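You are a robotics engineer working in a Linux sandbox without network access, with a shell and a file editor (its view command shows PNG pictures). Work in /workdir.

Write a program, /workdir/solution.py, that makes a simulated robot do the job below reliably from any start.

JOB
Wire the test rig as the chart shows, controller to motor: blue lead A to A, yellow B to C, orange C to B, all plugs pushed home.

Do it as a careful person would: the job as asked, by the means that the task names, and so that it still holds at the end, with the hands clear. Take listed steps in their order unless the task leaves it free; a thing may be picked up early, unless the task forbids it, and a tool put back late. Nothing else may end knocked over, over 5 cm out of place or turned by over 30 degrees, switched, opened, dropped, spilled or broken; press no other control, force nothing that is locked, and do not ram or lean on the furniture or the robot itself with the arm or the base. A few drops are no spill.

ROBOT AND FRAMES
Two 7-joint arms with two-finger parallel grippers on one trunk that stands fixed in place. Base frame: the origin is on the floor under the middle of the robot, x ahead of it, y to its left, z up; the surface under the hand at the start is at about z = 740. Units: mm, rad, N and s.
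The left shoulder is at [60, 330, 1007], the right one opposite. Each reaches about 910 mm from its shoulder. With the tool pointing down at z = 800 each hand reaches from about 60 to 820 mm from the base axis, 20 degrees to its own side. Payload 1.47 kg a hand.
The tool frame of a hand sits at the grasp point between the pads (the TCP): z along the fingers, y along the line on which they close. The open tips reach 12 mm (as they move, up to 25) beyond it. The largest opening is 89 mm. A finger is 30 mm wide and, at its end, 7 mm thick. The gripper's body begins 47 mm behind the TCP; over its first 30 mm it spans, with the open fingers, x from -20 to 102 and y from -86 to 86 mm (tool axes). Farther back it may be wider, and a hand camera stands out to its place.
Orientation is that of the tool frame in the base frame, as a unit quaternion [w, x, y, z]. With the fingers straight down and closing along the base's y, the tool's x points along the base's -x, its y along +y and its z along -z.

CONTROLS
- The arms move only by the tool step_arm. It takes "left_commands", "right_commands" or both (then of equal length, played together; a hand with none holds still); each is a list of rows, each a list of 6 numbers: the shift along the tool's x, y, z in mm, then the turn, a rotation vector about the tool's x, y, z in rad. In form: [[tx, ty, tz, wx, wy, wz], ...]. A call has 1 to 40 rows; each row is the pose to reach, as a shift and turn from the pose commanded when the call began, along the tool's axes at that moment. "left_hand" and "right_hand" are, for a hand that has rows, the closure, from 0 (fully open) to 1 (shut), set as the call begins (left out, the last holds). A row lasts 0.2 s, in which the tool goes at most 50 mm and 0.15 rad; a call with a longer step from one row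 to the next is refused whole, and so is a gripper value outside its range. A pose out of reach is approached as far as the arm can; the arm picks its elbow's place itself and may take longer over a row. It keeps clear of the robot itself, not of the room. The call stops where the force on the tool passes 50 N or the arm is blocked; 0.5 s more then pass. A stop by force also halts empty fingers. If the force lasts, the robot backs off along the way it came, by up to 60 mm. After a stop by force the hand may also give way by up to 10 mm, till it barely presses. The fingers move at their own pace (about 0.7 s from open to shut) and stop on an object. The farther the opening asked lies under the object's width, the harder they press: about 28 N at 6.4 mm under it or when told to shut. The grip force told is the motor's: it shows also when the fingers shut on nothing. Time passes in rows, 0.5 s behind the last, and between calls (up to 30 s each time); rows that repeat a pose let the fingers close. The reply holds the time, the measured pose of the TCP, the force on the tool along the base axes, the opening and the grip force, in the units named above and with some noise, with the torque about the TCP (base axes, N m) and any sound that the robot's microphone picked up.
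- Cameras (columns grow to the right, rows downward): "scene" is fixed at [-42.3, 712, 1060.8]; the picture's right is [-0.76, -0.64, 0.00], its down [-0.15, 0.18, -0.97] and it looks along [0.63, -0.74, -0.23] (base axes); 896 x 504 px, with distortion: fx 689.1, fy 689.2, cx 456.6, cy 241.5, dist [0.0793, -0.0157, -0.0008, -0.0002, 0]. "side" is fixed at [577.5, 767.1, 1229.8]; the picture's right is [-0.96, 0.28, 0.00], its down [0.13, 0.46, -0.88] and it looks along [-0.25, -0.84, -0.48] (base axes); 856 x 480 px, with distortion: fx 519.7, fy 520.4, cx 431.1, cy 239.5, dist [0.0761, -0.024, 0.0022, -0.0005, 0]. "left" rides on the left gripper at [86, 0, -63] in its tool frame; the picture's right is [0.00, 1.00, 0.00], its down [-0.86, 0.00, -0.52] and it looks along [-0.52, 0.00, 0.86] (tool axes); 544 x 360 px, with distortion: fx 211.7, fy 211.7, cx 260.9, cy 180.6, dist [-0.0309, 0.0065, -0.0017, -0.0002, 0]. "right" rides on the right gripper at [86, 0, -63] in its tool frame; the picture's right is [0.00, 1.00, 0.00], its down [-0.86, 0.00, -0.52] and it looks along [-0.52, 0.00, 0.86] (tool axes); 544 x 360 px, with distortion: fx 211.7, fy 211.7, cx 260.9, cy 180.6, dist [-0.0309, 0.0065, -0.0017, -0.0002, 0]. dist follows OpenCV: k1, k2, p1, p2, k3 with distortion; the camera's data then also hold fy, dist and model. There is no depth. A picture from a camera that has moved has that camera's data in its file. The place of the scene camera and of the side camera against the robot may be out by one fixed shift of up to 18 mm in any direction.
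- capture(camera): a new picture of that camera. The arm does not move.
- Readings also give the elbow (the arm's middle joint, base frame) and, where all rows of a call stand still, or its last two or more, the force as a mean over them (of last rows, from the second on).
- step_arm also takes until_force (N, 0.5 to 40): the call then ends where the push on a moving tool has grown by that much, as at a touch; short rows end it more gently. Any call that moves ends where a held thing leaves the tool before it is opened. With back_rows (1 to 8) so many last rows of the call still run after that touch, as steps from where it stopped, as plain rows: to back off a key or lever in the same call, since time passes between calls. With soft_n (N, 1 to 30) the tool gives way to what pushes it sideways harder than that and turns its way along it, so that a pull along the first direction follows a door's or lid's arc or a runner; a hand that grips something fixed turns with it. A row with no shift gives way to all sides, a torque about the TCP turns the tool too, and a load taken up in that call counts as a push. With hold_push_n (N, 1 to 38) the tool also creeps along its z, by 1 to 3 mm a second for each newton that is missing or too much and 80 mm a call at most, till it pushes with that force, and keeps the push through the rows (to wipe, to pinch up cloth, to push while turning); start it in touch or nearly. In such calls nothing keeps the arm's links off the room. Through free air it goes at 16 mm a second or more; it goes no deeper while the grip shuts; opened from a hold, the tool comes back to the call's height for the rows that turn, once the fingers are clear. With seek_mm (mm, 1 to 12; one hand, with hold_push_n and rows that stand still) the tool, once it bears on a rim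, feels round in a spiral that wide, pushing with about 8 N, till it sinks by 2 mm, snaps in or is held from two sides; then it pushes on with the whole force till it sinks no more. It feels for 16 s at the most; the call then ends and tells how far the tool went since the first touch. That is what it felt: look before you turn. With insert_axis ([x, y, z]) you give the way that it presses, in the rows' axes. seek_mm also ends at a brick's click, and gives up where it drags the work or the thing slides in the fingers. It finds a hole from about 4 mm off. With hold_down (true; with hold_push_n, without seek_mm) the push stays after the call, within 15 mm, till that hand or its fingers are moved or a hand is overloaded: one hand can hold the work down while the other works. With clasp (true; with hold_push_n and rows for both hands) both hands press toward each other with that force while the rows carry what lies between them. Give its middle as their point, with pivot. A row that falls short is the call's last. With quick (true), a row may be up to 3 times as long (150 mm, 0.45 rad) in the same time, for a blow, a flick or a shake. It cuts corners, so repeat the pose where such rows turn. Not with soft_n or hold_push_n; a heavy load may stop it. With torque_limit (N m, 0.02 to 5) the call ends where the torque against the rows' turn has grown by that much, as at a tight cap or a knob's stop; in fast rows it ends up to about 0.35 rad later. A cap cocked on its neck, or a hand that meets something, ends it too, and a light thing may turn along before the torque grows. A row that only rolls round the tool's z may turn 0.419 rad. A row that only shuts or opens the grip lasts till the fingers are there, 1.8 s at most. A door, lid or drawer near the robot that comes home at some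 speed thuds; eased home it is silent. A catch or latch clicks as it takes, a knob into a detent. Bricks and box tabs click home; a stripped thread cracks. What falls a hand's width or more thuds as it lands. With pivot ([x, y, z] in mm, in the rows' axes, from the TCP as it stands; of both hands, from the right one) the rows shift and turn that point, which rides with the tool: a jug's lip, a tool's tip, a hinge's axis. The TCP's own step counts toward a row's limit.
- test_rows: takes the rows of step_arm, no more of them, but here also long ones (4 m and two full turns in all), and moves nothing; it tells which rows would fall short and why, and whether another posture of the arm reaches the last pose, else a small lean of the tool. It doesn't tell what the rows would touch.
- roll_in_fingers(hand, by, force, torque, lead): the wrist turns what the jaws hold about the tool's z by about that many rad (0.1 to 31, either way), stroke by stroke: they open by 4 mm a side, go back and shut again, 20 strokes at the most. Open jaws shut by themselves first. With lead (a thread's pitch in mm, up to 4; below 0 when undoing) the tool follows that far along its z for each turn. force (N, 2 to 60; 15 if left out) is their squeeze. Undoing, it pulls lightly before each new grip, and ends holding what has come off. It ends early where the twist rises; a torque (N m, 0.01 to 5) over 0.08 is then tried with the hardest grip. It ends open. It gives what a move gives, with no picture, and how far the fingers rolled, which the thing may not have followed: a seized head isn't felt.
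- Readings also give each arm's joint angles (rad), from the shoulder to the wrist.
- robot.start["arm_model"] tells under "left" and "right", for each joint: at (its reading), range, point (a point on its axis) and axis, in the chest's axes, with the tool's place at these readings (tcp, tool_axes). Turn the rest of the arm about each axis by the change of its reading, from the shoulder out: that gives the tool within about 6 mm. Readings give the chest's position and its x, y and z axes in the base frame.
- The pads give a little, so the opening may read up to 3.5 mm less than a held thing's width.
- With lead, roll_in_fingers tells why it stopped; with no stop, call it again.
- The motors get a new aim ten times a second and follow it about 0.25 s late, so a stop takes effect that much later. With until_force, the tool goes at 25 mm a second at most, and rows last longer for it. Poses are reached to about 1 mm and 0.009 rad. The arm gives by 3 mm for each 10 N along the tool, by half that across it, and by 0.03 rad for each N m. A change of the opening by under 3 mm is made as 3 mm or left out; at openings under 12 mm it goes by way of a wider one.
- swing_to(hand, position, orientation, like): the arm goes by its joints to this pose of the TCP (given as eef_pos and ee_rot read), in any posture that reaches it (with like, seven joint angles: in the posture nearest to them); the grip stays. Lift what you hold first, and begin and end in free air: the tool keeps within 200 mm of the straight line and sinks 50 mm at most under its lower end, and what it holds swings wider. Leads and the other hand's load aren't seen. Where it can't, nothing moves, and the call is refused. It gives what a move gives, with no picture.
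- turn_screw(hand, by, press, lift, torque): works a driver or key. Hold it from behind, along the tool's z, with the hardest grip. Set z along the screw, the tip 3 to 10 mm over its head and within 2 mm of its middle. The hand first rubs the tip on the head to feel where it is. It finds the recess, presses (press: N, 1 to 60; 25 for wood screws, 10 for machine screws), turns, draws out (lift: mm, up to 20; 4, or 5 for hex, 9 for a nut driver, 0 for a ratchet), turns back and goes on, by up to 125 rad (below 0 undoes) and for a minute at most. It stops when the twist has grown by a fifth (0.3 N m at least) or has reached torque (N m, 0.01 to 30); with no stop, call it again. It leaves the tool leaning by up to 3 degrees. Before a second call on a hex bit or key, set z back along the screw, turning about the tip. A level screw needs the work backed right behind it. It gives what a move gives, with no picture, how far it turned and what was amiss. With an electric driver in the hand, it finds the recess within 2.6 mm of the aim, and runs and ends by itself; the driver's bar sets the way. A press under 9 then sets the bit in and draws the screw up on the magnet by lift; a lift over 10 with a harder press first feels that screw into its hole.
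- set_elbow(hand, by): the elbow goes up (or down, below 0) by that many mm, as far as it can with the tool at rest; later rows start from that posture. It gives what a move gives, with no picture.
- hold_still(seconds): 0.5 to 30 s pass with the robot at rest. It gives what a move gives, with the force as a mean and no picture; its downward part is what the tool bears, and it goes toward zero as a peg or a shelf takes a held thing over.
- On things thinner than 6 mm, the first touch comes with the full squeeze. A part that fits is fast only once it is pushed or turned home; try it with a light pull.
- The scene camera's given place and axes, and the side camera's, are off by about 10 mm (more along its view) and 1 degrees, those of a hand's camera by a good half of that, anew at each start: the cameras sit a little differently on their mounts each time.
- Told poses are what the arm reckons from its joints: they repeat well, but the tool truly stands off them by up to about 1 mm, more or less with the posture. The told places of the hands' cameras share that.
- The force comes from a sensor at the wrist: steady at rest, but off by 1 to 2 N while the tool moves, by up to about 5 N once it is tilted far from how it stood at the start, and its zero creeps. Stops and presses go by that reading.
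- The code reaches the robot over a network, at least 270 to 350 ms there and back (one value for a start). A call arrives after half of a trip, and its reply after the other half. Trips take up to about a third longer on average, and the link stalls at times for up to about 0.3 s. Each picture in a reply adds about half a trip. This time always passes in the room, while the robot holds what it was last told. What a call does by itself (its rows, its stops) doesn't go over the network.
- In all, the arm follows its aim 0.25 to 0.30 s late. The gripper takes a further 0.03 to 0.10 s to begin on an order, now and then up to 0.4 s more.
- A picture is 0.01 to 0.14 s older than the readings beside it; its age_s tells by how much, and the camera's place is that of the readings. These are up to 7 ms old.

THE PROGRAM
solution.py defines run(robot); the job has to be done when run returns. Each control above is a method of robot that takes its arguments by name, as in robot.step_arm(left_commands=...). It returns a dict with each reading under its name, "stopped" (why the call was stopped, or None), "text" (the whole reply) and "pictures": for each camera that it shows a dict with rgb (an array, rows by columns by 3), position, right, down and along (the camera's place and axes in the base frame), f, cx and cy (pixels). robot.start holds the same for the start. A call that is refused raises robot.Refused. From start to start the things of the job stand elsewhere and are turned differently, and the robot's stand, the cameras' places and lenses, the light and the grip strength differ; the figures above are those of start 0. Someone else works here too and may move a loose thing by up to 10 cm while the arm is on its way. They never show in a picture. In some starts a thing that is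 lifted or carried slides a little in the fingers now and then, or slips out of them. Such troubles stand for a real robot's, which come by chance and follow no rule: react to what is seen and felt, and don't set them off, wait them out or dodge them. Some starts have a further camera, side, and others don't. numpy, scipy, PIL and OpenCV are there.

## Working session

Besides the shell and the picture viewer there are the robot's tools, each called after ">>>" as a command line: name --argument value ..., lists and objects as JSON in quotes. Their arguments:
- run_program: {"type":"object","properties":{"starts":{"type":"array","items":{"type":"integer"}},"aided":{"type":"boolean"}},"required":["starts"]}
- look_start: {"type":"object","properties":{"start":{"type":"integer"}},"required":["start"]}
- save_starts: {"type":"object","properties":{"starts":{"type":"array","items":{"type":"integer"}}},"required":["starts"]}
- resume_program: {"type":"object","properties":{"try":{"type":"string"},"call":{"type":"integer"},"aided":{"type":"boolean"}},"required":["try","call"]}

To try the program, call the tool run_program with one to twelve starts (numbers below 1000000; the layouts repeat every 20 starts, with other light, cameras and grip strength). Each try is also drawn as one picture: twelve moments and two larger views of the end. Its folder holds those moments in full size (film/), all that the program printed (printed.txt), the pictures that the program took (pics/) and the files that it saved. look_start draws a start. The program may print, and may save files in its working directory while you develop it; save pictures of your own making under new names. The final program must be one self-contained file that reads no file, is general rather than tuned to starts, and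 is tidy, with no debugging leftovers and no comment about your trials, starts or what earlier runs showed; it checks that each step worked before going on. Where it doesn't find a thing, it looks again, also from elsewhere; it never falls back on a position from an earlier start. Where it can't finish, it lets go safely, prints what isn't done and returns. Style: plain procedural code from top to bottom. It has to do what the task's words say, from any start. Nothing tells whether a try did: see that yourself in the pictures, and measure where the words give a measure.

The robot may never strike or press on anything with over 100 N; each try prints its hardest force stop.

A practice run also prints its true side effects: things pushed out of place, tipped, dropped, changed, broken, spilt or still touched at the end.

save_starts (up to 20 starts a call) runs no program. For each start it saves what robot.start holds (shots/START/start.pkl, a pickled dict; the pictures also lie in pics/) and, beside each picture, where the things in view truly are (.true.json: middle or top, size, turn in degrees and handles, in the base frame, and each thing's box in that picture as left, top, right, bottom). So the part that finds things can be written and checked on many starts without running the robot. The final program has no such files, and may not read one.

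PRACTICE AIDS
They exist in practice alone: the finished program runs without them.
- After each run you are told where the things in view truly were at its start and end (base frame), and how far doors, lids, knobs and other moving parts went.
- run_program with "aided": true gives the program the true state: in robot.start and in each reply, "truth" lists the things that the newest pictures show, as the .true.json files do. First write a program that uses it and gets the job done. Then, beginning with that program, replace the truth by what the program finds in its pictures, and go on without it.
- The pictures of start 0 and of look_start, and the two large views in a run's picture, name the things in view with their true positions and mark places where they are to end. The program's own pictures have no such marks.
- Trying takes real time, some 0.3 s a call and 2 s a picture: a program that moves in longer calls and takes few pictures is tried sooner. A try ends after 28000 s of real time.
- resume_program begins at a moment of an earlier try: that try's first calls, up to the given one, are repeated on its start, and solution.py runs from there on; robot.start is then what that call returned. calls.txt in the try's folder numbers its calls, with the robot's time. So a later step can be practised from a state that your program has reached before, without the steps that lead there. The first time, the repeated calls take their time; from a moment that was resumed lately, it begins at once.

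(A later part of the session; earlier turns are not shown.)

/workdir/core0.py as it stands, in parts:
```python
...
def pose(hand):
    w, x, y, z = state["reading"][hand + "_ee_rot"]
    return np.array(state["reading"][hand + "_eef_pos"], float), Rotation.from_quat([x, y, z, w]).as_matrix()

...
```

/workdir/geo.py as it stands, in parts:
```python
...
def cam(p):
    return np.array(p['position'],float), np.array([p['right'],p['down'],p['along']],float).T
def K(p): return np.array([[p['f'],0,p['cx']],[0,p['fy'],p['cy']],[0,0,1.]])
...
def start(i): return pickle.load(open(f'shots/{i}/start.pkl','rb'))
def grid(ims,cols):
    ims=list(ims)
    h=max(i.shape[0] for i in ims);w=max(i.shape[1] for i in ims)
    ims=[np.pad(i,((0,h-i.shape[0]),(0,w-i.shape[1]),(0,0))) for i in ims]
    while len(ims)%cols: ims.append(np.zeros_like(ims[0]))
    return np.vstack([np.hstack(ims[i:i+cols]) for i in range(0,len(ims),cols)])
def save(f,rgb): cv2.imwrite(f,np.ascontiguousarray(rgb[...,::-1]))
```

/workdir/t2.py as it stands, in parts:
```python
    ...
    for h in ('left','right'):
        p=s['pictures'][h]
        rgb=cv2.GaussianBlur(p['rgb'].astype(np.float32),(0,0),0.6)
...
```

View /workdir/v/a.png

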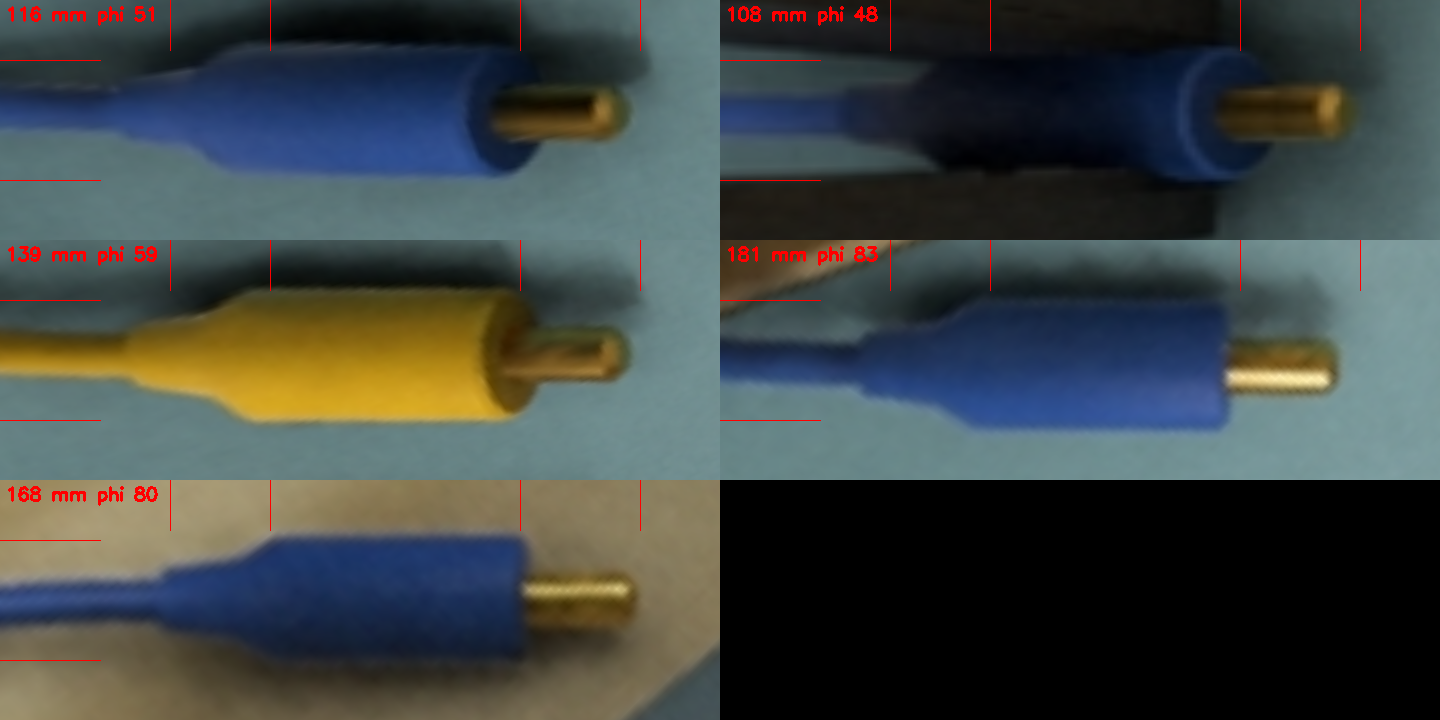

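```bash
cd /workdir && cat > p1_base.py <<'E'
"""Wire the motor test rig: blue A to A, yellow B to C, orange C to B.

Lengths are in mm and angles in degrees. A frame is [x, y, z, yaw]. The rig's frame lies
midway between its two socket rows, x pointing into the sockets. A plug's pose is
[x, y, z, yaw, pitch] of its middle, x pointing along the pin.
"""
import cv2
import numpy as np
from scipy.optimize import least_squares
from scipy.spatial.transform import Rotation

TABLE_Z = 740.0
SOCKET_Z = TABLE_Z + 36.0
SOCKET_Y = {"controller A": 100, "controller B": 72, "controller C": 44,
            "motor A": -44, "motor B": -72, "motor C": -100}
LETTER_X, LETTER_Z = 6.3, 20.0
STROKES = {
    "A": [(-37, 54), (-5, -52), (5, -52), (37, 54), (29, 28), (-29, 28)],
    "B": [(-31, -1), (15, -1), (29, -13), (29, -33), (13, -45), (-31, -45), (-31, 45), (15, 45),
          (31, 32), (31, 12), (15, -1)],
    "C": [(31, -26), (22, -40), (0, -46), (-22, -40), (-31, -22), (-31, 22), (-22, 40), (0, 46),
          (22, 40), (31, 26)]}
HUE = {"blue": 221, "yellow": 45, "orange": 19}
WOOD = np.array([222.0, 194.0, 149.0], np.float32)
SIDE = {"left": 1, "right": -1}
UP = np.array([0.0, 0.0, 1.0])
state = {}


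# Geometry

def wrap(angle):
    return (angle + 180.0) % 360.0 - 180.0


def heading(yaw, pitch=0.0):
    yaw, pitch = np.broadcast_arrays(np.radians(yaw), np.radians(pitch))
    return np.stack([np.cos(yaw) * np.cos(pitch), np.sin(yaw) * np.cos(pitch), np.sin(pitch)], -1)


def bearing(v):
    return np.degrees(np.arctan2(v[1], v[0]))


def place(frame, x, y, z=0.0):
    """Base coordinates of a point given in a frame."""
    x, y, z = (np.asarray(v, float)[..., None] for v in (x, y, z))
    return frame[:3] + x * heading(frame[3]) + y * heading(frame[3] + 90) + z * UP


def local(frame, point):
    """Frame coordinates of a point given in the base frame."""
    return (point[..., :3] - frame[:3]) @ np.array([heading(frame[3]), heading(frame[3] + 90), UP]).T


# Arms

def tool_axes(yaw):
    """Fingers straight down, with the hand's camera standing out toward yaw."""
    return np.array([heading(yaw), heading(yaw - 90), -UP]).T


def rotation(hand):
    w, x, y, z = state["reading"][hand + "_ee_rot"]
    return Rotation.from_quat([x, y, z, w]).as_matrix()


def tool(hand):
    return np.r_[state["reading"][hand + "_eef_pos"], bearing(rotation(hand)[:, 0])]


def azimuth(hand, point):
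    return bearing(np.asarray(point[:2]) - [60.0, 330.0 * SIDE[hand]])


def step(robot, hand, rows, gap=None, **options):
    options[hand + "_commands"] = [[float(v) for v in row] for row in rows]
    if gap is not None:
        options[hand + "_hand"] = 1.0 - gap / 89.0
    state["reading"] = robot.step_arm(**options)
    return state["reading"]


def move(robot, hand, target, yaw, stride=35.0, **options):
    """Go straight to a pose, turning the way round that the wrist allows. False if stopped."""
    for _ in range(6):
        here, axes = tool(hand), rotation(hand)
        wrist = SIDE[hand] * np.degrees(state["reading"][hand + "_joint angles"][6])
        sweep = azimuth(hand, target) - azimuth(hand, here)
        turn = wrap(wrist + yaw - here[3] - sweep) - wrist + sweep
        way = np.asarray(target, float) - here[:3]
        count = int(max(1, np.ceil(np.linalg.norm(way) / stride), np.ceil(abs(turn) / 7.0)))
        parts = np.arange(1, min(count, 24) + 1) / count
        rows = [np.r_[axes.T @ way * t, Rotation.from_matrix(axes.T @ tool_axes(here[3] + t * turn)).as_rotvec()]
                for t in parts]
        if step(robot, hand, rows + rows[-1:], **options)["stopped"]:
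            return False
        if parts[-1] == 1:
            break
    return True


def shift(robot, hand, way, stride=35.0, rest=1, **options):
    way = rotation(hand).T @ np.asarray(way, float)
    count = int(np.clip(np.ceil(np.linalg.norm(way) / stride), 1, 40 - rest))
    rows = [np.r_[way * k / count, 0, 0, 0] for k in range(1, count + 1)]
    return step(robot, hand, rows + rows[-1:] * rest, **options)


def swing(robot, hand, target, yaw):
    """Go to a pose with the arm in one upright plane, so that the elbow stays tucked in."""
    side, toward = SIDE[hand], azimuth(hand, target)
    x, y, z, w = Rotation.from_matrix(tool_axes(yaw)).as_quat()
    like = [-side * np.radians(toward), 0, 0, 2.2, 0, 0.9, side * np.radians(wrap(yaw - toward))]
    state["reading"] = robot.swing_to(hand=hand, position=[float(v) for v in target],
                                      orientation=[float(v) for v in (w, x, y, z)], like=[float(v) for v in like])


E
cat > p2_see.py <<'E'
# Pictures

def balanced(rgb):
    """The picture with the colour cast taken out, judged by the wooden top."""
    rgb = rgb.astype(np.float32)
    hue, saturation, value = cv2.split(cv2.cvtColor(rgb, cv2.COLOR_RGB2HSV))
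    wood = (np.abs(hue - 40) < 18) & (np.abs(saturation - 0.37) < 0.2) & (value > 80)
    return rgb * WOOD / np.median(rgb[wood], 0) if wood.mean() > 0.03 else rgb


def look(robot, hand):
    picture = robot.capture(camera=hand)["pictures"][hand]
    return dict(picture, hand=hand, rgb=balanced(picture["rgb"]))


def camera(picture, mount=None):
    """Place and axes of a hand's camera, corrected by how it sits on its mount."""
    mount = state["mount"][picture["hand"]] if mount is None else mount
    axes = np.array([picture["right"], picture["down"], picture["along"]], float).T
    return picture["position"] + axes @ mount[:3], axes @ Rotation.from_rotvec(np.radians(mount[3:])).as_matrix()


def project(picture, points, mount=None):
    eye, axes = camera(picture, mount)
    seen = (points - eye) @ axes
    x, y = (np.clip(seen[..., k] / np.maximum(seen[..., 2], 1.0), -3, 3) for k in (0, 1))
    r = x * x + y * y
    k1, k2, p1, p2, k3 = picture["dist"]
    radial = 1 + r * (k1 + r * (k2 + r * k3))
    u = (x * radial + 2 * p1 * x * y + p2 * (r + 2 * x * x)) * picture["f"] + picture["cx"]
    v = (y * radial + 2 * p2 * x * y + p1 * (r + 2 * y * y)) * picture["fy"] + picture["cy"]
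    return np.stack([u, v], -1)


def sample(image, pixels):
    return cv2.remap(image, pixels.astype(np.float32), None, cv2.INTER_LINEAR)


def plan_grid(half_x, half_y, grain):
    """Coordinates of a top view, with x growing upward and y to the left."""
    nx, ny = int(round(half_x / grain)), int(round(half_y / grain))
    return -grain * np.mgrid[-nx:nx + 1, -ny:ny + 1]


# Finding the rig by the letters that stand over its sockets

def letter_scores(top, letter, grain):
    glyph = np.zeros((161, 201), np.float32)
    cv2.polylines(glyph, [np.array(STROKES[letter], np.int32) + (100, 80)], False, 1.0, 20)
    glyph[:25] = glyph[-25:] = 0
    xs, ys = plan_grid(6, 8, grain)
    pattern = sample(cv2.GaussianBlur(glyph, (0, 0), 3 + 4 * grain), np.stack([100 - 10 * ys, 80 - 10 * xs], -1))
    grit = np.float32(6) * (np.indices(top.shape).sum(0) % 2).astype(np.float32)
    scores = cv2.matchTemplate(top + grit, pattern, cv2.TM_CCOEFF_NORMED)
    return np.pad(scores, [(n // 2, n // 2) for n in pattern.shape])


def search_rig(picture, middle, yaws):
    """The rig's frame where all six letters match best, or None."""
    best, rig = 0.55, None
    xs, ys = plan_grid(160, 280, 1.0)
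    grey = picture["rgb"].min(2)
    for z in SOCKET_Z + np.array([-8, 0, 8]):
        for yaw in yaws:
            frame = np.r_[middle[:2], z, yaw]
            top = sample(grey, project(picture, place(frame, xs + LETTER_X, ys, LETTER_Z)))
            scores = {k: cv2.dilate(letter_scores(top, k, 1.0), np.ones((5, 3), np.uint8)) for k in STROKES}
            total = cv2.blur(sum(np.roll(scores[name[-1]], y, 1) for name, y in SOCKET_Y.items()) / 6, (3, 3))
            if total.max() > best:
                best, rig = total.max(), np.r_[place(frame, xs.flat[total.argmax()], ys.flat[total.argmax()]), yaw]
    state["score"] = best
    return rig


def find_letters(picture, rig, reach):
    """The socket's y and the pixel of each letter that is seen within reach of its place."""
    found = []
    xs, ys = plan_grid(reach + 6, reach + 8, 0.25)
    for name, y in SOCKET_Y.items():
        top = sample(picture["rgb"].min(2), project(picture, place(rig, xs + LETTER_X, ys + y, LETTER_Z)))
        scores = letter_scores(top, name[-1], 0.25)
        i, j = np.unravel_index(scores.argmax(), scores.shape)
        if scores[i, j] > 0.8 and max(abs(xs[i, j]), abs(ys[i, j])) < reach:
            dx, dy = (0.125 * (c - a) / (a - 2 * b + c - 1e-9) for a, b, c in (scores[i - 1:i + 2, j], scores[i, j - 1:j + 2]))
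            found.append((y, project(picture, place(rig, xs[i, j] + dx + LETTER_X, ys[i, j] + dy + y, LETTER_Z)), scores[i, j]))
    return found


def fit_rig(views, rig, mount, looseness):
    """The rig's frame and the camera's mount that best explain the letters seen."""
    def misfit(v):
        terms = [(v[4:7] - mount[:3]) / (25 * looseness), (v[7:] - mount[3:]) / (2.5 * looseness), [v[2] - SOCKET_Z]]
        terms += [project(picture, place(v, LETTER_X, y, LETTER_Z), v[4:]) - pixel
                  for picture, letters in views for y, pixel, _ in letters]
        return np.concatenate(terms)
    fit = least_squares(misfit, np.r_[rig, mount], loss="soft_l1", f_scale=0.5)
    return fit.x[:4], fit.x[4:], np.sqrt(np.mean(fit.fun[7:] ** 2))


# Finding plugs

def tint(picture, colour):
    hue, saturation, value = cv2.split(cv2.cvtColor(picture["rgb"], cv2.COLOR_RGB2HSV))
    return (np.clip(2 - np.abs(wrap(hue - HUE[colour])) / 7, 0, 1) * np.clip((saturation - 0.42) / 0.16, 0, 1)
            * (value > 25)).astype(np.float32)


def spot_plugs(picture, colour):
    """Score and rough frame of each plug of this colour, taken to lie on the table."""
    eye, axes = camera(picture)
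    middle = np.r_[eye[:2] + 0.6 * (eye[2] - TABLE_Z) * axes[:2, 2], TABLE_Z + 10, 0]
    xs, ys = plan_grid(270, 270, 1.5)
    top = sample(tint(picture, colour), project(picture, place(middle, xs, ys)))
    u, v = plan_grid(39, 39, 1.5)
    yaws, scores = np.arange(-180, 180, 10), []
    for yaw in yaws:
        along, across, _ = np.moveaxis(local(np.r_[0, 0, 0, yaw], np.stack([u, v, 0 * u], -1)), -1, 0)
        across = np.abs(across)
        radius = np.interp(along, [-23, -17, -13, 12, 13], [2.2, 4.2, 6.2, 6.2, 2.5])
        parts = [(0.8, (across < radius - 1) & (along > -20) & (along < 11)),
                 (0.2, (across < 2) & (along > -32) & (along < -20)),
                 (-0.8, (across > radius + 3) & (across < radius + 7) & (along > -30) & (along < 23)),
                 (-0.3, (across < 6) & (along > 27) & (along < 38))]
        scores.append(cv2.filter2D(top, -1, sum(weight * part / part.sum() for weight, part in parts)))
    best = np.max(scores, 0)
    peaks = np.argwhere((best == cv2.dilate(best, np.ones((15, 15), np.uint8))) & (best > 0.4))
    return [(best[i, j], np.r_[place(middle, xs[i, j], ys[i, j]), yaws[np.argmax([s[i, j] for s in scores])]])
            for i, j in peaks]


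# Stretches of a plug's outline from tip to tail, each from a first to a last value of: place along the
# plug, radius, how far round the rim it lies, and slope of the surface; then the number of samples.
OUTLINE = [((23.3, 2.4, 1, 0), (22.4, 2.5, 0, 0), 4), ((22.4, 2.5, 0, 0), (17, 2.5, 0, 0), 4),
           ((12, 6.2, 0.87, 0), (12, 6.2, 0.1, 0), 9), ((11, 6.2, 0, 0), (-12, 6.2, 0, 0), 10),
           ((-13, 6.2, 0, -0.57), (-16.5, 4.2, 0, -0.57), 5), ((-18, 3.9, 0, -0.2), (-23.5, 2.9, 0, -0.2), 5)]


def outline(picture, poses, offset):
    """Pixels along both sides of the outline, for many poses of a plug at once."""
    rows = np.vstack([np.array(a) + np.outer((np.arange(n) + offset) / n, np.subtract(b, a)) for a, b, n in OUTLINE])
    along, radius, rim, slope = rows.T
    axis = heading(poses[:, 3], poses[:, 4])[:, None]
    points = poses[:, None, :3] + along[:, None] * axis
    sight = points - camera(picture)[0]
    across = np.cross(axis, sight)
    lean = (sight * axis).sum(-1) / np.linalg.norm(across, axis=-1)
    across /= np.linalg.norm(across, axis=-1, keepdims=True)
    k = np.clip(rim + slope * np.abs(lean), -1, 1)
    points += (radius * k * np.sign(lean))[..., None] * np.cross(axis, across)
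    width = (radius * np.sqrt(1 - k * k))[..., None] * across
    return project(picture, points + width), project(picture, points - width)


def outline_match(picture, poses, reach):
    """How clearly the picture turns from deep colour to pale across the outline, from 0 to 1."""
    pale = cv2.GaussianBlur(np.log(picture["rgb"].min(2) + 15), (0, 0), 0.5 * reach)
    total = 0
    for sign, a, b in zip((1, -1), outline(picture, poses, 0.4), outline(picture, poses, 0.6)):
        normal = (b - a)[..., ::-1] * [-sign, sign]
        normal *= reach / (np.linalg.norm(normal, axis=-1, keepdims=True) + 1e-9)
        rise = sample(pale, (a + b) / 2 + normal) - sample(pale, (a + b) / 2 - normal)
        total += np.tanh(np.maximum(rise, 0) / 0.8).mean(1) / 2
    return total


def fit_plug(pictures, guess, spread):
    """The pose near a guess whose outline fits the pictures best, and how well it does."""
    random = np.random.default_rng(0)
    mean, covariance = np.zeros(5), np.eye(5)
    for reach in (4, 3, 3, 2.5, 2, 2, 1.5, 1.5, 1.2, 1.2, 1, 1):
        draws = random.multivariate_normal(mean, covariance, 600)
        offsets = draws * spread
        poses = np.c_[place(guess, *offsets.T[:3]), guess[3] + offsets[:, 3], offsets[:, 4]]
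        match = np.mean([outline_match(picture, poses, reach) for picture in pictures], 0)
        best = np.argsort(match - 0.004 * (draws ** 2).sum(1))[-60:]
        mean, covariance = draws[best].mean(0), 1.5 * np.cov(draws[best].T)
    return poses[best].mean(0), match[best].mean()


E
cat > show.py <<'E'
from geo import *
import sys,time
exec(open('p1_base.py').read()); exec(open('p2_see.py').read())
def load(run):
    L=pickle.load(open(f'runs/{run}/log.pkl','rb')); out=[]; last=None
    for i,(n,k,r,m,g) in enumerate(L):
        if n!='capture': last=r
        elif k['camera'] in ('left','right'):
            p=r['pictures'][k['camera']]
            out.append(dict(p,raw=p['rgb'],hand=k['camera'],i=i+1,reading=last,truth=r.get('truth'),mounts=m,rigs=g))
    return out
def use(p):
    state['mount']=p['mounts']; state['reading']=p['reading']
    return dict(p,rgb=balanced(p['raw']))
def crop(p,X,half=45,z=5,pose=None,txt=''):
    u,v=project(p,X); u=int(np.clip(u,0,543));v=int(np.clip(v,0,359))
    im=np.pad(p['raw'],((300,300),(300,300),(0,0)))[v+300-half:v+300+half,u+300-half:u+300+half]
    im=cv2.resize(im,None,fx=z,fy=z,interpolation=cv2.INTER_CUBIC); cv2.putText(im,str(p['i'])+' '+txt,(5,20),0,.55,(255,0,0),2)
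    if pose is not None:
        for s in outline(p,pose[None],.5):
            for q in s[0]: cv2.circle(im,tuple(int(w) for w in (q-[u-half,v-half]+.5)*z),1,(0,255,0),-1)
    return im
E
cat > t4.py <<'E'
from show import *
ims=[]
for run in ('005_start0','005_start1','005_start10'):
    P=load(run)[10:]
    for k in range(6):
      for j in (3,4):
        p=use(P[9*k+j]); h=p['hand']; T=tool(h)
        t=min([t for t in p['truth'] if 'bullet' in t['name']],key=lambda t:np.linalg.norm(t['centre']-T[:3]))
        t0=time.time()
        q,m=fit_plug([p],np.r_[place(T,7,0,-20),T[3]],np.array([3,1,2.5,2,10]))
        e=local(T,q)-local(T,np.array(t['centre']))
        tip=local(T,q[:3]+23*heading(q[3],q[4]))-local(T,np.array(t['centre'])+23*heading(t['yaw']+90,t['tilt']-90))
        print(run,k,j,'err',e,'tip',tip,'yaw %.1f pitch %.1f true %d match %.2f  %.1fs'%(wrap(q[3]-T[3]),q[4],t['tilt']-90,m,time.time()-t0))
        if j==4: ims.append(crop(p,q[:3]+3*heading(q[3]),50,4,q)[:,70:330])
save('v/a.png',grid(ims,6))
E
python t4.py
```

```text
005_start0 0 3 err [-2.67 -1.29 -0.97] tip [-2.67 -1.35 -0.67] yaw 0.3 pitch 0.8 true 0 match 0.62  0.2s
005_start0 0 4 err [-3.03 -1.26 -2.36] tip [-3.03 -1.13 -2.64] yaw -0.1 pitch -0.7 true 0 match 0.65  0.2s
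005_start0 1 3 err [-1.35  0.32 -0.67] tip [-1.36  0.29  0.24] yaw 0.1 pitch 2.3 true 0 match 0.60  0.2s
005_start0 1 4 err [-2.85 -1.02 -1.44] tip [-2.85 -1.18 -1.57] yaw 0.0 pitch 0.7 true 1 match 0.63  0.2s
005_start0 2 3 err [-3.4  -1.52 -2.85] tip [-3.4  -1.29 -2.89] yaw 0.3 pitch 1.9 true 2 match 0.63  0.2s
005_start0 2 4 err [-2.9  -1.3  -1.46] tip [-2.91 -1.39 -1.23] yaw 0.1 pitch 2.6 true 2 match 0.63  0.2s
005_start0 3 3 err [-2.41 -0.47 -1.18] tip [-2.41 -0.41 -1.07] yaw 0.0 pitch 0.3 true 0 match 0.63  0.2s
005_start0 3 4 err [-3.62 -0.97 -3.07] tip [-3.63 -0.68 -3.59] yaw 0.3 pitch -1.3 true 0 match 0.68  0.2s
005_start0 4 3 err [-2.14 -0.69 -2.03] tip [-2.14 -0.72 -1.69] yaw -0.0 pitch 0.8 true 0 match 0.65  0.2s
005_start0 4 4 err [-0.59 -1.85 -0.26] tip [-0.67 -1.7   1.62] yaw 0.1 pitch 4.7 true 0 match 0.50  0.2s
005_start0 5 3 err [ 0.49  0.22 -0.87] tip [ 0.49  0.12 -0.29] yaw 0.0 pitch 1.5 true 0 match 0.73  0.2s
005_start0 5 4 err [-0.48 -1.77 -1.1 ] tip [-0.58 -1.7   1.02] yaw -0.4 pitch 5.3 true 0 match 0.43  0.2s
005_start1 0 3 err [ 0.22 -0.98 -1.57] tip [ 0.15 -0.88  0.1 ] yaw 0.2 pitch 4.2 true 0 match 0.55  0.2s
005_start1 0 4 err [-1.67 -1.08 -3.09] tip [-1.71 -1.09 -1.78] yaw 0.2 pitch 3.3 true 0 match 0.57  0.2s
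005_start1 1 3 err [-0.58 -1.64 -1.67] tip [-0.72 -1.2   0.  ] yaw 0.1 pitch 7.2 true 3 match 0.56  0.2s
005_start1 1 4 err [-1.31 -1.95 -3.56] tip [-1.35 -1.7  -3.  ] yaw 0.2 pitch 4.4 true 3 match 0.60  0.2s
005_start1 2 3 err [-0.56 -1.22 -2.51] tip [-0.64 -1.09 -0.48] yaw 0.2 pitch 5.0 true 0 match 0.61  0.2s
005_start1 2 4 err [-0.98 -1.44 -3.69] tip [-0.98 -1.46 -3.25] yaw 0.2 pitch 1.1 true 0 match 0.63  0.2s
005_start1 3 3 err [-1.2  -2.13 -2.53] tip [-1.22 -1.84 -2.23] yaw 0.1 pitch 5.7 true 5 match 0.54  0.2s
005_start1 3 4 err [-2.8  -1.32 -5.54] tip [-2.76 -0.93 -6.15] yaw 0.1 pitch 3.5 true 5 match 0.66  0.2s
005_start1 4 3 err [-0.58  0.88 -0.59] tip [-0.69  1.05  1.69] yaw 0.5 pitch 5.7 true 0 match 0.62  0.2s
005_start1 4 4 err [-0.83  0.54 -1.91] tip [-0.84  0.61 -1.44] yaw -0.2 pitch 1.2 true 0 match 0.62  0.2s
005_start1 5 3 err [-0.75  0.86 -0.55] tip [-0.82  0.81  1.14] yaw 0.2 pitch 4.2 true 0 match 0.67  0.2s
005_start1 5 4 err [-2.12  0.75 -2.85] tip [-2.12  1.01 -2.65] yaw 0.2 pitch 0.5 true 0 match 0.55  0.2s
005_start10 0 3 err [-0.95  0.17 -0.78] tip [-0.95  0.22 -0.48] yaw 0.0 pitch 0.8 true 0 match 0.56  0.2s
005_start10 0 4 err [-2.55 -0.01 -2.13] tip [-2.55 -0.09 -2.11] yaw -0.2 pitch 0.1 true 0 match 0.57  0.2s
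005_start10 1 3 err [-2.3   0.95 -2.37] tip [-2.3   1.14 -2.48] yaw 0.2 pitch -0.3 true 0 match 0.56  0.2s
005_start10 1 4 err [-7.71 -0.72 -6.76] tip [-7.19 -1.52 -9.45] yaw 0.1 pitch 7.2 true 14 match 0.48  0.2s
005_start10 2 3 err [-2.02  0.05 -2.27] tip [-2.02  0.02 -1.87] yaw -0.0 pitch 1.0 true 0 match 0.60  0.2s
005_start10 2 4 err [-2.35  0.47 -2.71] tip [-2.35  0.78 -2.99] yaw 0.4 pitch -0.7 true 0 match 0.60  0.2s
005_start10 3 3 err [-0.4   0.35 -1.35] tip [-0.4   0.23 -0.88] yaw -0.2 pitch 1.2 true 0 match 0.46  0.2s
005_start10 3 4 err [-2.77 -0.48 -2.2 ] tip [-2.77 -0.21 -2.3 ] yaw 0.3 pitch -0.2 true 0 match 0.60  0.2s
005_start10 4 3 err [-2.12 -0.62 -1.84] tip [-2.15 -0.61 -0.62] yaw 0.1 pitch 3.0 true 0 match 0.58  0.2s
005_start10 4 4 err [-6.33 -0.91 -6.86] tip [ -5.48  -0.61 -10.06] yaw 0.5 pitch 10.7 true 19 match 0.51  0.2s
005_start10 5 3 err [-6.23 -1.32 -6.15] tip [-6.1  -1.27 -8.41] yaw 0.2 pitch 0.4 true 6 match 0.64  0.2s
005_start10 5 4 err [-5.48 -1.44 -6.14] tip [-5.41 -0.9  -7.33] yaw 1.1 pitch 2.0 true 5 match 0.48  0.2s
```

View /workdir/v/a.png

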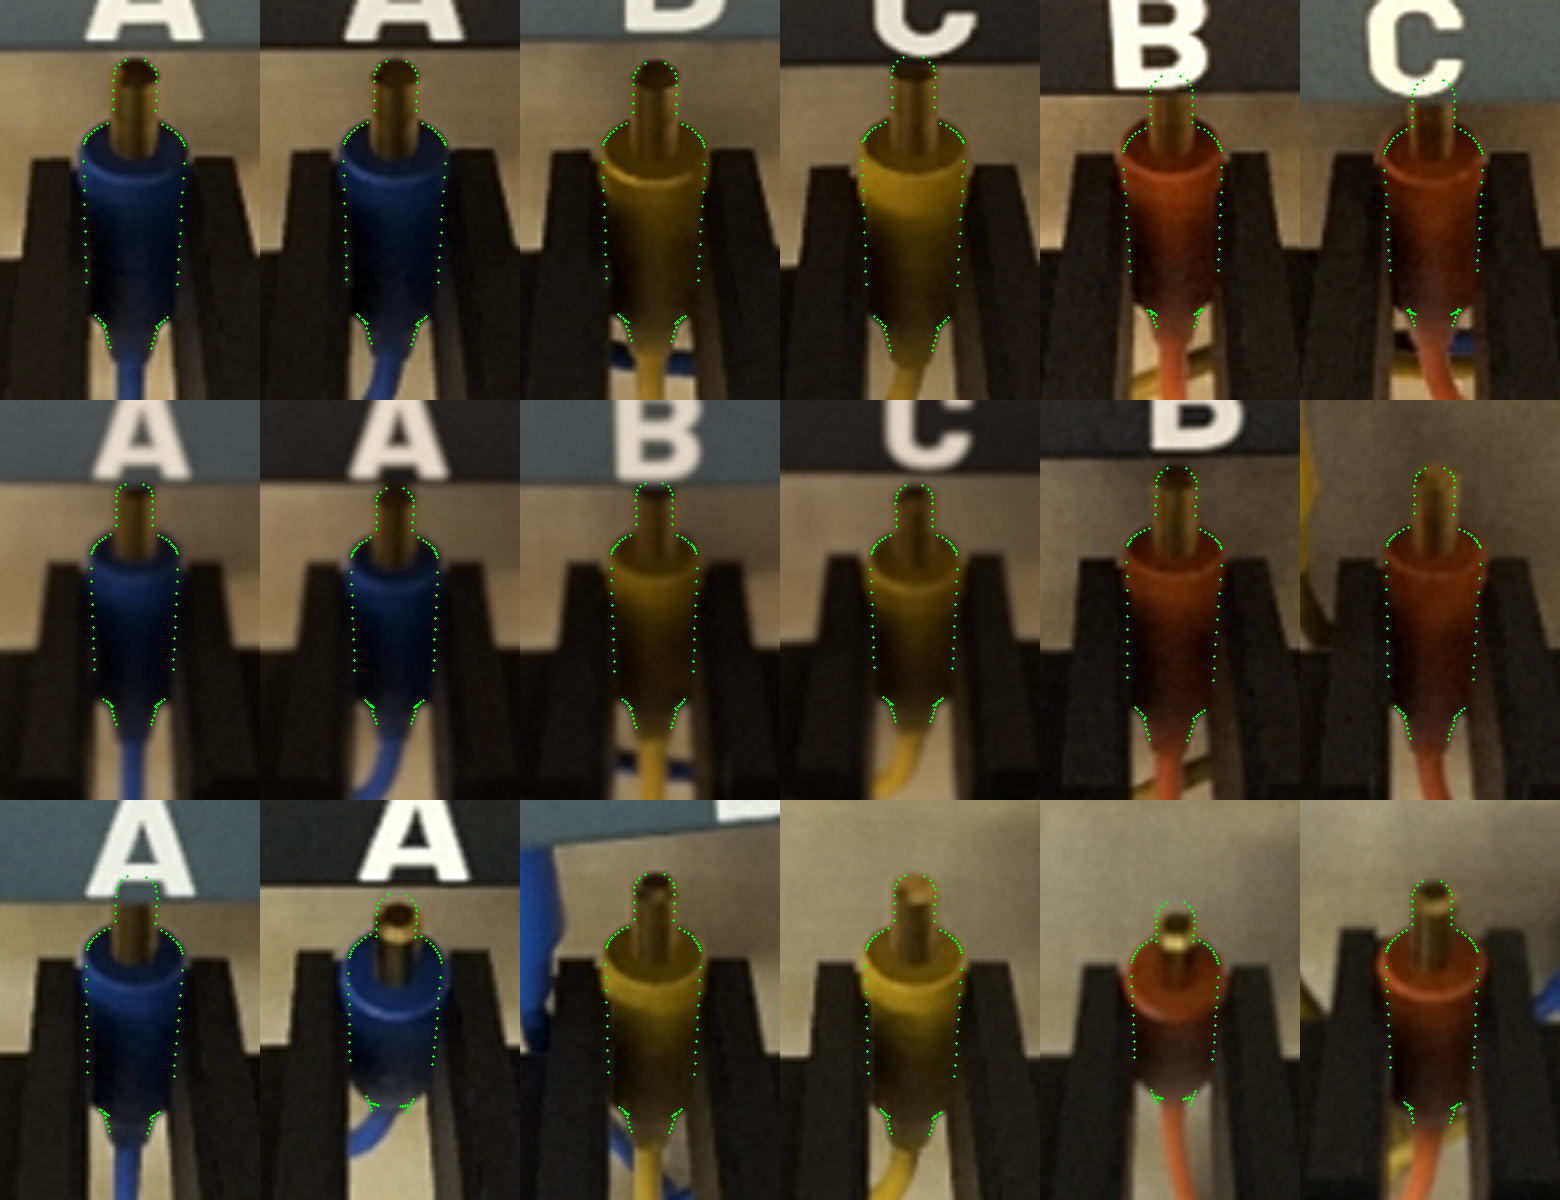

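```bash
cd /workdir && python - <<'E'
s=open('p2_see.py').read()
a=s.index('# Stretches of a plug'); 
s=s[:a]+'''# Stretches of a plug's outline from tip to tail, each from a first to a last value of: place along the
# plug, radius, how far round the rim it lies, and slope of the surface; then the number of samples.
OUTLINE = [((23.3, 2.4, 1, 0), (22.4, 2.5, 0, 0), 5), ((22.4, 2.5, 0, 0), (18, 2.5, 0, 0), 3),
           ((12, 6.2, 0.87, 0), (12, 6.2, 0, 0), 10), ((11, 6.2, 0, 0), (-12, 6.2, 0, 0), 8),
           ((-13, 6.2, -0.3, 0), (-13, 6.2, -0.8, 0), 4), ((-13, 6.2, 0, -0.57), (-16.5, 4.2, 0, -0.57), 4),
           ((-18, 3.9, 0, -0.2), (-23.5, 2.9, 0, -0.2), 4), ((-23.5, 2.9, -0.1, 0), (-23.5, 2.9, -0.6, 0), 2)]


def outline(picture, poses, offset):
    """Pixels along both sides of the outline, for many poses of a plug at once."""
    rows = np.vstack([np.array(a) + np.outer((np.arange(n) + offset) / n, np.subtract(b, a)) for a, b, n in OUTLINE])
    along, radius, rim, slope = rows.T
    axis = heading(poses[:, 3], poses[:, 4])[:, None]
    points = poses[:, None, :3] + along[:, None] * axis
    sight = points - camera(picture)[0]
    across = np.cross(axis, sight)
    lean = (sight * axis).sum(-1) / np.linalg.norm(across, axis=-1)
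    across /= np.linalg.norm(across, axis=-1, keepdims=True)
    k = np.clip(rim + slope * np.abs(lean), -0.8, 1)
    points += (radius * k * np.sign(lean))[..., None] * np.cross(axis, across)
    width = (radius * np.sqrt(1 - k * k))[..., None] * across
    return project(picture, points + width), project(picture, points - width)


def outline_match(picture, poses, reach):
    """How clearly the picture turns from deep colour to pale across the outline, from 0 to 1."""
    pale = cv2.GaussianBlur(picture["rgb"].min(2), (0, 0), 0.5 * reach)
    scale = cv2.blur(cv2.dilate(pale, np.ones((9, 9), np.uint8)), (9, 9)) + 50
    total = 0
    for sign, a, b in zip((1, -1), outline(picture, poses, 0.4), outline(picture, poses, 0.6)):
        normal = (b - a)[..., ::-1] * [-sign, sign]
        normal *= reach / (np.linalg.norm(normal, axis=-1, keepdims=True) + 1e-9)
        rise = sample(pale, a + normal) - sample(pale, a - normal)
        total += np.tanh(4 * np.maximum(rise, 0) / sample(scale, a)).mean(1) / 2
    return total


def fit_plug(pictures, guess, spread):
    """The pose near a guess whose outline fits the pictures best, and how well it does."""
    random = np.random.default_rng(0)
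    mean, covariance = np.zeros(5), np.eye(5)
    for reach in (4, 3, 3, 2.5, 2, 2, 1.5, 1.5, 1.2, 1.2, 1, 1):
        draws = random.multivariate_normal(mean, covariance, 1000)
        offsets = draws * spread
        poses = np.c_[place(guess, *offsets.T[:3]), guess[3] + offsets[:, 3], offsets[:, 4]]
        match = np.mean([outline_match(picture, poses, reach) for picture in pictures], 0)
        best = np.argsort(match - 0.004 * (draws ** 2).sum(1))[-60:]
        mean, covariance = draws[best].mean(0), 1.5 * np.cov(draws[best].T)
    return poses[best].mean(0), match[best].mean()


'''
s=s.replace('outline(picture, poses, 0.4), outline(picture, poses, 0.6)','outline(picture, poses, 0.5), outline(picture, poses, 0.6)')
open('p2_see.py','w').write(s)
E
sed -i 's/np.array(\[3,1,2.5,2,10\])/np.array([3,1,1.2,2,10])/' t4.py; python t4.py
```

```text
005_start0 0 3 err [-2.08 -1.25 -0.1 ] tip [-2.08 -1.27  0.42] yaw 0.4 pitch 1.3 true 0 match 0.73  0.3s
005_start0 0 4 err [-2.02 -1.17 -0.98] tip [-2.02 -1.03 -0.71] yaw -0.1 pitch 0.7 true 0 match 0.73  0.3s
005_start0 1 3 err [-1.28  0.21 -0.71] tip [-1.29  0.18  0.09] yaw 0.1 pitch 2.0 true 0 match 0.72  0.3s
005_start0 1 4 err [-2.12 -0.99 -0.65] tip [-2.12 -1.19 -0.61] yaw -0.1 pitch 1.1 true 1 match 0.71  0.3s
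005_start0 2 3 err [-2.23 -1.54 -1.53] tip [-2.23 -1.32 -1.55] yaw 0.3 pitch 1.9 true 2 match 0.72  0.3s
005_start0 2 4 err [-1.82 -1.19 -0.42] tip [-1.88 -1.16  0.52] yaw 0.4 pitch 4.3 true 2 match 0.64  0.3s
005_start0 3 3 err [-1.64 -0.46 -0.23] tip [-1.64 -0.42  0.18] yaw 0.0 pitch 1.0 true 0 match 0.74  0.3s
005_start0 3 4 err [-2.41 -0.89 -1.48] tip [-2.41 -0.55 -1.69] yaw 0.4 pitch -0.5 true 0 match 0.71  0.3s
005_start0 4 3 err [-1.04 -0.71 -0.74] tip [-1.05 -0.78 -0.31] yaw -0.1 pitch 1.1 true 0 match 0.77  0.3s
005_start0 4 4 err [-0.69 -1.79 -0.23] tip [-0.77 -1.76  1.67] yaw -0.1 pitch 4.7 true 0 match 0.55  0.3s
005_start0 5 3 err [ 0.58  0.2  -0.87] tip [ 0.58  0.   -0.91] yaw -0.2 pitch -0.1 true 0 match 0.80  0.3s
005_start0 5 4 err [-0.91 -1.69 -0.97] tip [-1.08 -1.57  1.82] yaw -0.3 pitch 7.0 true 0 match 0.43  0.3s
005_start1 0 3 err [ 0.97 -1.01 -0.56] tip [ 0.92 -0.88  0.93] yaw 0.3 pitch 3.7 true 0 match 0.70  0.3s
005_start1 0 4 err [ 0.11 -1.09 -0.75] tip [ 0.06 -1.09  0.75] yaw 0.2 pitch 3.7 true 0 match 0.66  0.3s
005_start1 1 3 err [ 0.33 -1.62 -0.97] tip [ 0.27 -1.19 -0.09] yaw 0.1 pitch 5.2 true 3 match 0.72  0.3s
005_start1 1 4 err [ 0.83 -1.95 -1.06] tip [ 0.77 -1.67 -0.23] yaw 0.2 pitch 5.1 true 3 match 0.68  0.3s
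005_start1 2 3 err [ 1.45 -1.24 -0.32] tip [ 1.39 -1.06  1.41] yaw 0.3 pitch 4.3 true 0 match 0.73  0.3s
005_start1 2 4 err [ 1.42 -1.47 -0.75] tip [ 1.41 -1.46  0.  ] yaw 0.2 pitch 1.9 true 0 match 0.67  0.3s
005_start1 3 3 err [-0.4  -2.11 -1.53] tip [-0.39 -1.85 -1.63] yaw -0.0 pitch 4.8 true 5 match 0.68  0.3s
005_start1 3 4 err [-0.72 -1.32 -2.61] tip [-0.72 -0.91 -2.57] yaw 0.1 pitch 5.1 true 5 match 0.73  0.3s
005_start1 4 3 err [-0.1   0.89 -0.13] tip [-0.15  0.97  1.46] yaw 0.2 pitch 4.0 true 0 match 0.75  0.3s
005_start1 4 4 err [-0.23  0.58 -0.94] tip [-0.24  0.66 -0.19] yaw -0.1 pitch 1.9 true 0 match 0.68  0.3s
005_start1 5 3 err [-0.93  0.81 -0.72] tip [-0.94  0.69 -0.1 ] yaw 0.0 pitch 1.6 true 0 match 0.75  0.3s
005_start1 5 4 err [-1.13  0.84 -1.5 ] tip [-1.13  1.26 -0.95] yaw 0.6 pitch 1.4 true 0 match 0.63  0.3s
005_start10 0 3 err [-0.44  0.11 -0.27] tip [-0.44  0.18  0.03] yaw 0.1 pitch 0.7 true 0 match 0.69  0.3s
005_start10 0 4 err [-1.55 -0.04 -1.12] tip [-1.55 -0.11 -0.95] yaw -0.2 pitch 0.4 true 0 match 0.67  0.3s
005_start10 1 3 err [-0.93  1.02 -0.98] tip [-0.94  1.17 -0.72] yaw 0.1 pitch 0.6 true 0 match 0.71  0.3s
005_start10 1 4 err [-3.54 -0.48 -2.99] tip [-3.32 -1.18 -3.91] yaw 0.4 pitch 11.7 true 14 match 0.62  0.3s
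005_start10 2 3 err [-0.25  0.08 -0.62] tip [-0.26  0.05  0.1 ] yaw -0.0 pitch 1.8 true 0 match 0.70  0.3s
005_start10 2 4 err [-0.26  0.47 -0.81] tip [-0.26  0.71 -0.3 ] yaw 0.2 pitch 1.3 true 0 match 0.67  0.3s
005_start10 3 3 err [ 0.88  0.4  -0.2 ] tip [0.87 0.26 0.6 ] yaw -0.2 pitch 2.0 true 0 match 0.59  0.3s
005_start10 3 4 err [-1.06 -0.51 -0.53] tip [-1.06 -0.28 -0.14] yaw 0.2 pitch 1.0 true 0 match 0.69  0.3s
005_start10 4 3 err [-1.04 -0.6  -0.64] tip [-1.07 -0.55  0.66] yaw 0.2 pitch 3.2 true 0 match 0.72  0.3s
005_start10 4 4 err [ 0.6  -0.55  0.49] tip [ 0.8  -0.37 -0.1 ] yaw 0.2 pitch 17.4 true 19 match 0.63  0.3s
005_start10 5 3 err [-5.05 -1.33 -5.19] tip [-4.92 -1.3  -7.36] yaw 0.2 pitch 0.6 true 6 match 0.69  0.3s
005_start10 5 4 err [-4.32 -1.37 -5.3 ] tip [-4.27 -0.87 -6.05] yaw 1.0 pitch 3.1 true 5 match 0.52  0.3s
```

```bash
cd /workdir && cat > t5.py <<'E'
from show import *
state['mount']={h:np.zeros(6) for h in SIDE}
for i in range(20):
    s=start(i)
    for h in ('left','right'):
        p=dict(s['pictures'][h],hand=h); p['rgb']=balanced(p['rgb'])
        tr=json.load(open(glob.glob(f'shots/{i}/pics/*scene.true.json')[0]))
        tr=tr if isinstance(tr,list) else tr.get('things',tr)
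        t=[t for t in tr if 'rig' in t['name']][0]
        yaw=t['yaw']+90; true=np.r_[np.array(t['centre'][:2])-53.5*heading(yaw)[:2],776,yaw]
        t0=time.time()
        r=search_rig(p,np.array([520,0.]),np.arange(-24,25,4))
        print(i,h,'%.2f'%state['score'],None if r is None else r-true,None if r is None else np.array([l[2] for l in find_letters(p,r,6)]),'%.1fs'%(time.time()-t0))
E
python t5.py
```

```text
0 left 0.91 [-4.7   0.25  8.    0.  ] [0.89 0.87 0.87 0.89 0.87 0.81] 0.9s
0 right 0.87 [-0.78 -1.03  0.    0.  ] [0.83 0.82 0.89 0.87 0.87] 0.9s
1 left 0.77 [ 7.04 -2.47 -8.   -1.  ] [] 1.0s
1 right 0.82 [-4.86 -0.63 -8.   -1.  ] [0.83 0.8 ] 0.9s
2 left 0.85 [ 9.42 -1.66 -8.    0.  ] [0.86 0.81] 0.9s
2 right 0.87 [ 7.42 -1.52 -8.    0.  ] [0.82 0.81 0.84 0.91 0.88 0.88] 0.9s
3 left 0.83 [ 5.49 -1.93  8.    1.  ] [0.84] 1.0s
3 right 0.84 [ 5.49  2.07 -8.    1.  ] [0.81 0.82] 1.0s
4 left 0.75 [14.66  4.91  0.    2.  ] [] 1.0s
4 right 0.78 [ 9.95  0.57 -8.    2.  ] [] 1.0s
5 left 0.82 [-9.34  0.94  8.    1.  ] [0.88 0.88 0.85 0.82] 1.0s
5 right 0.89 [-2.7   6.41  8.    1.  ] [0.81 0.86 0.86 0.89 0.88 0.88] 1.0s
6 left 0.86 [4.07 1.28 0.   2.  ] [0.88 0.85 0.83 0.86 0.84] 0.9s
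6 right 0.80 [-0.43 -9.19 -8.    2.  ] [0.81] 0.9s
7 left 0.78 [6.49 4.07 0.   1.  ] [] 0.9s
7 right 0.69 [ 5.49 -6.93 -8.    1.  ] [] 0.9s
8 left 0.77 [ 4.65  3.11 -8.   -1.  ] [] 0.9s
8 right 0.92 [ 9.71  2.46  0.   -1.  ] [0.91 0.9  0.9  0.91 0.89 0.89] 1.0s
9 left 0.82 [ 0.49 -2.07  0.   -1.  ] [0.81] 1.0s
9 right 0.91 [-0.51  4.93  8.   -1.  ] [0.86 0.91 0.92 0.92 0.91 0.9 ] 1.0s
10 left 0.78 [ 9.49  5.93  0.   -1.  ] [] 1.0s
10 right 0.77 [ 7.49  2.93  0.   -1.  ] [] 1.0s
11 left 0.79 [-4.51 -4.93  0.    1.  ] [] 1.0s
11 right 0.84 [-4.51 -5.93  0.    1.  ] [0.85] 1.0s
12 left 0.85 [-4.51 -0.93  8.    1.  ] [0.85 0.83] 1.0s
12 right 0.86 [11.49 -2.93 -8.    1.  ] [0.83] 1.0s
13 left 0.82 [ 1.22 -3.48  0.   -3.  ] [0.89 0.88 0.87 0.88 0.8 ] 1.1s
13 right 0.85 [-2.8   3.15 -8.    1.  ] [0.82 0.8  0.85 0.83 0.82] 1.0s
14 left 0.83 [ 5.5 -5.   8.   0. ] [0.84] 1.0s
14 right 0.84 [0.5 9.  8.  0. ] [0.81 0.87 0.85 0.88 0.88 0.87] 1.0s
15 left 0.86 [0.49 0.07 0.   1.  ] [0.86 0.82 0.81 0.81] 1.0s
15 right 0.83 [ 1.49  2.07 -8.    1.  ] [0.82 0.8  0.88 0.87 0.85] 1.0s
16 left 0.65 [ 4.49  6.07 -8.    1.  ] [0.9  0.89 0.88 0.81] 1.0s
16 right 0.89 [ 9.49 -1.93  0.    1.  ] [0.87 0.86 0.86 0.88 0.85 0.85] 1.0s
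17 left 0.82 [ 3.03 -5.85 -8.    1.  ] [0.91 0.91 0.89 0.82 0.81] 1.0s
17 right 0.79 [-2.95 -5.43  8.    1.  ] [] 1.1s
18 left 0.92 [ 1.79 -5.57 -8.   -1.  ] [0.92 0.91 0.89 0.91 0.89 0.87] 1.0s
18 right 0.84 [ 6.6   2.61  0.   -1.  ] [0.86 0.83 0.82] 1.0s
19 left 0.84 [-3.5  6.   0.   0. ] [0.85 0.84] 1.0s
19 right 0.80 [ 8.5 -4.  -8.   0. ] [0.81] 1.0s
```

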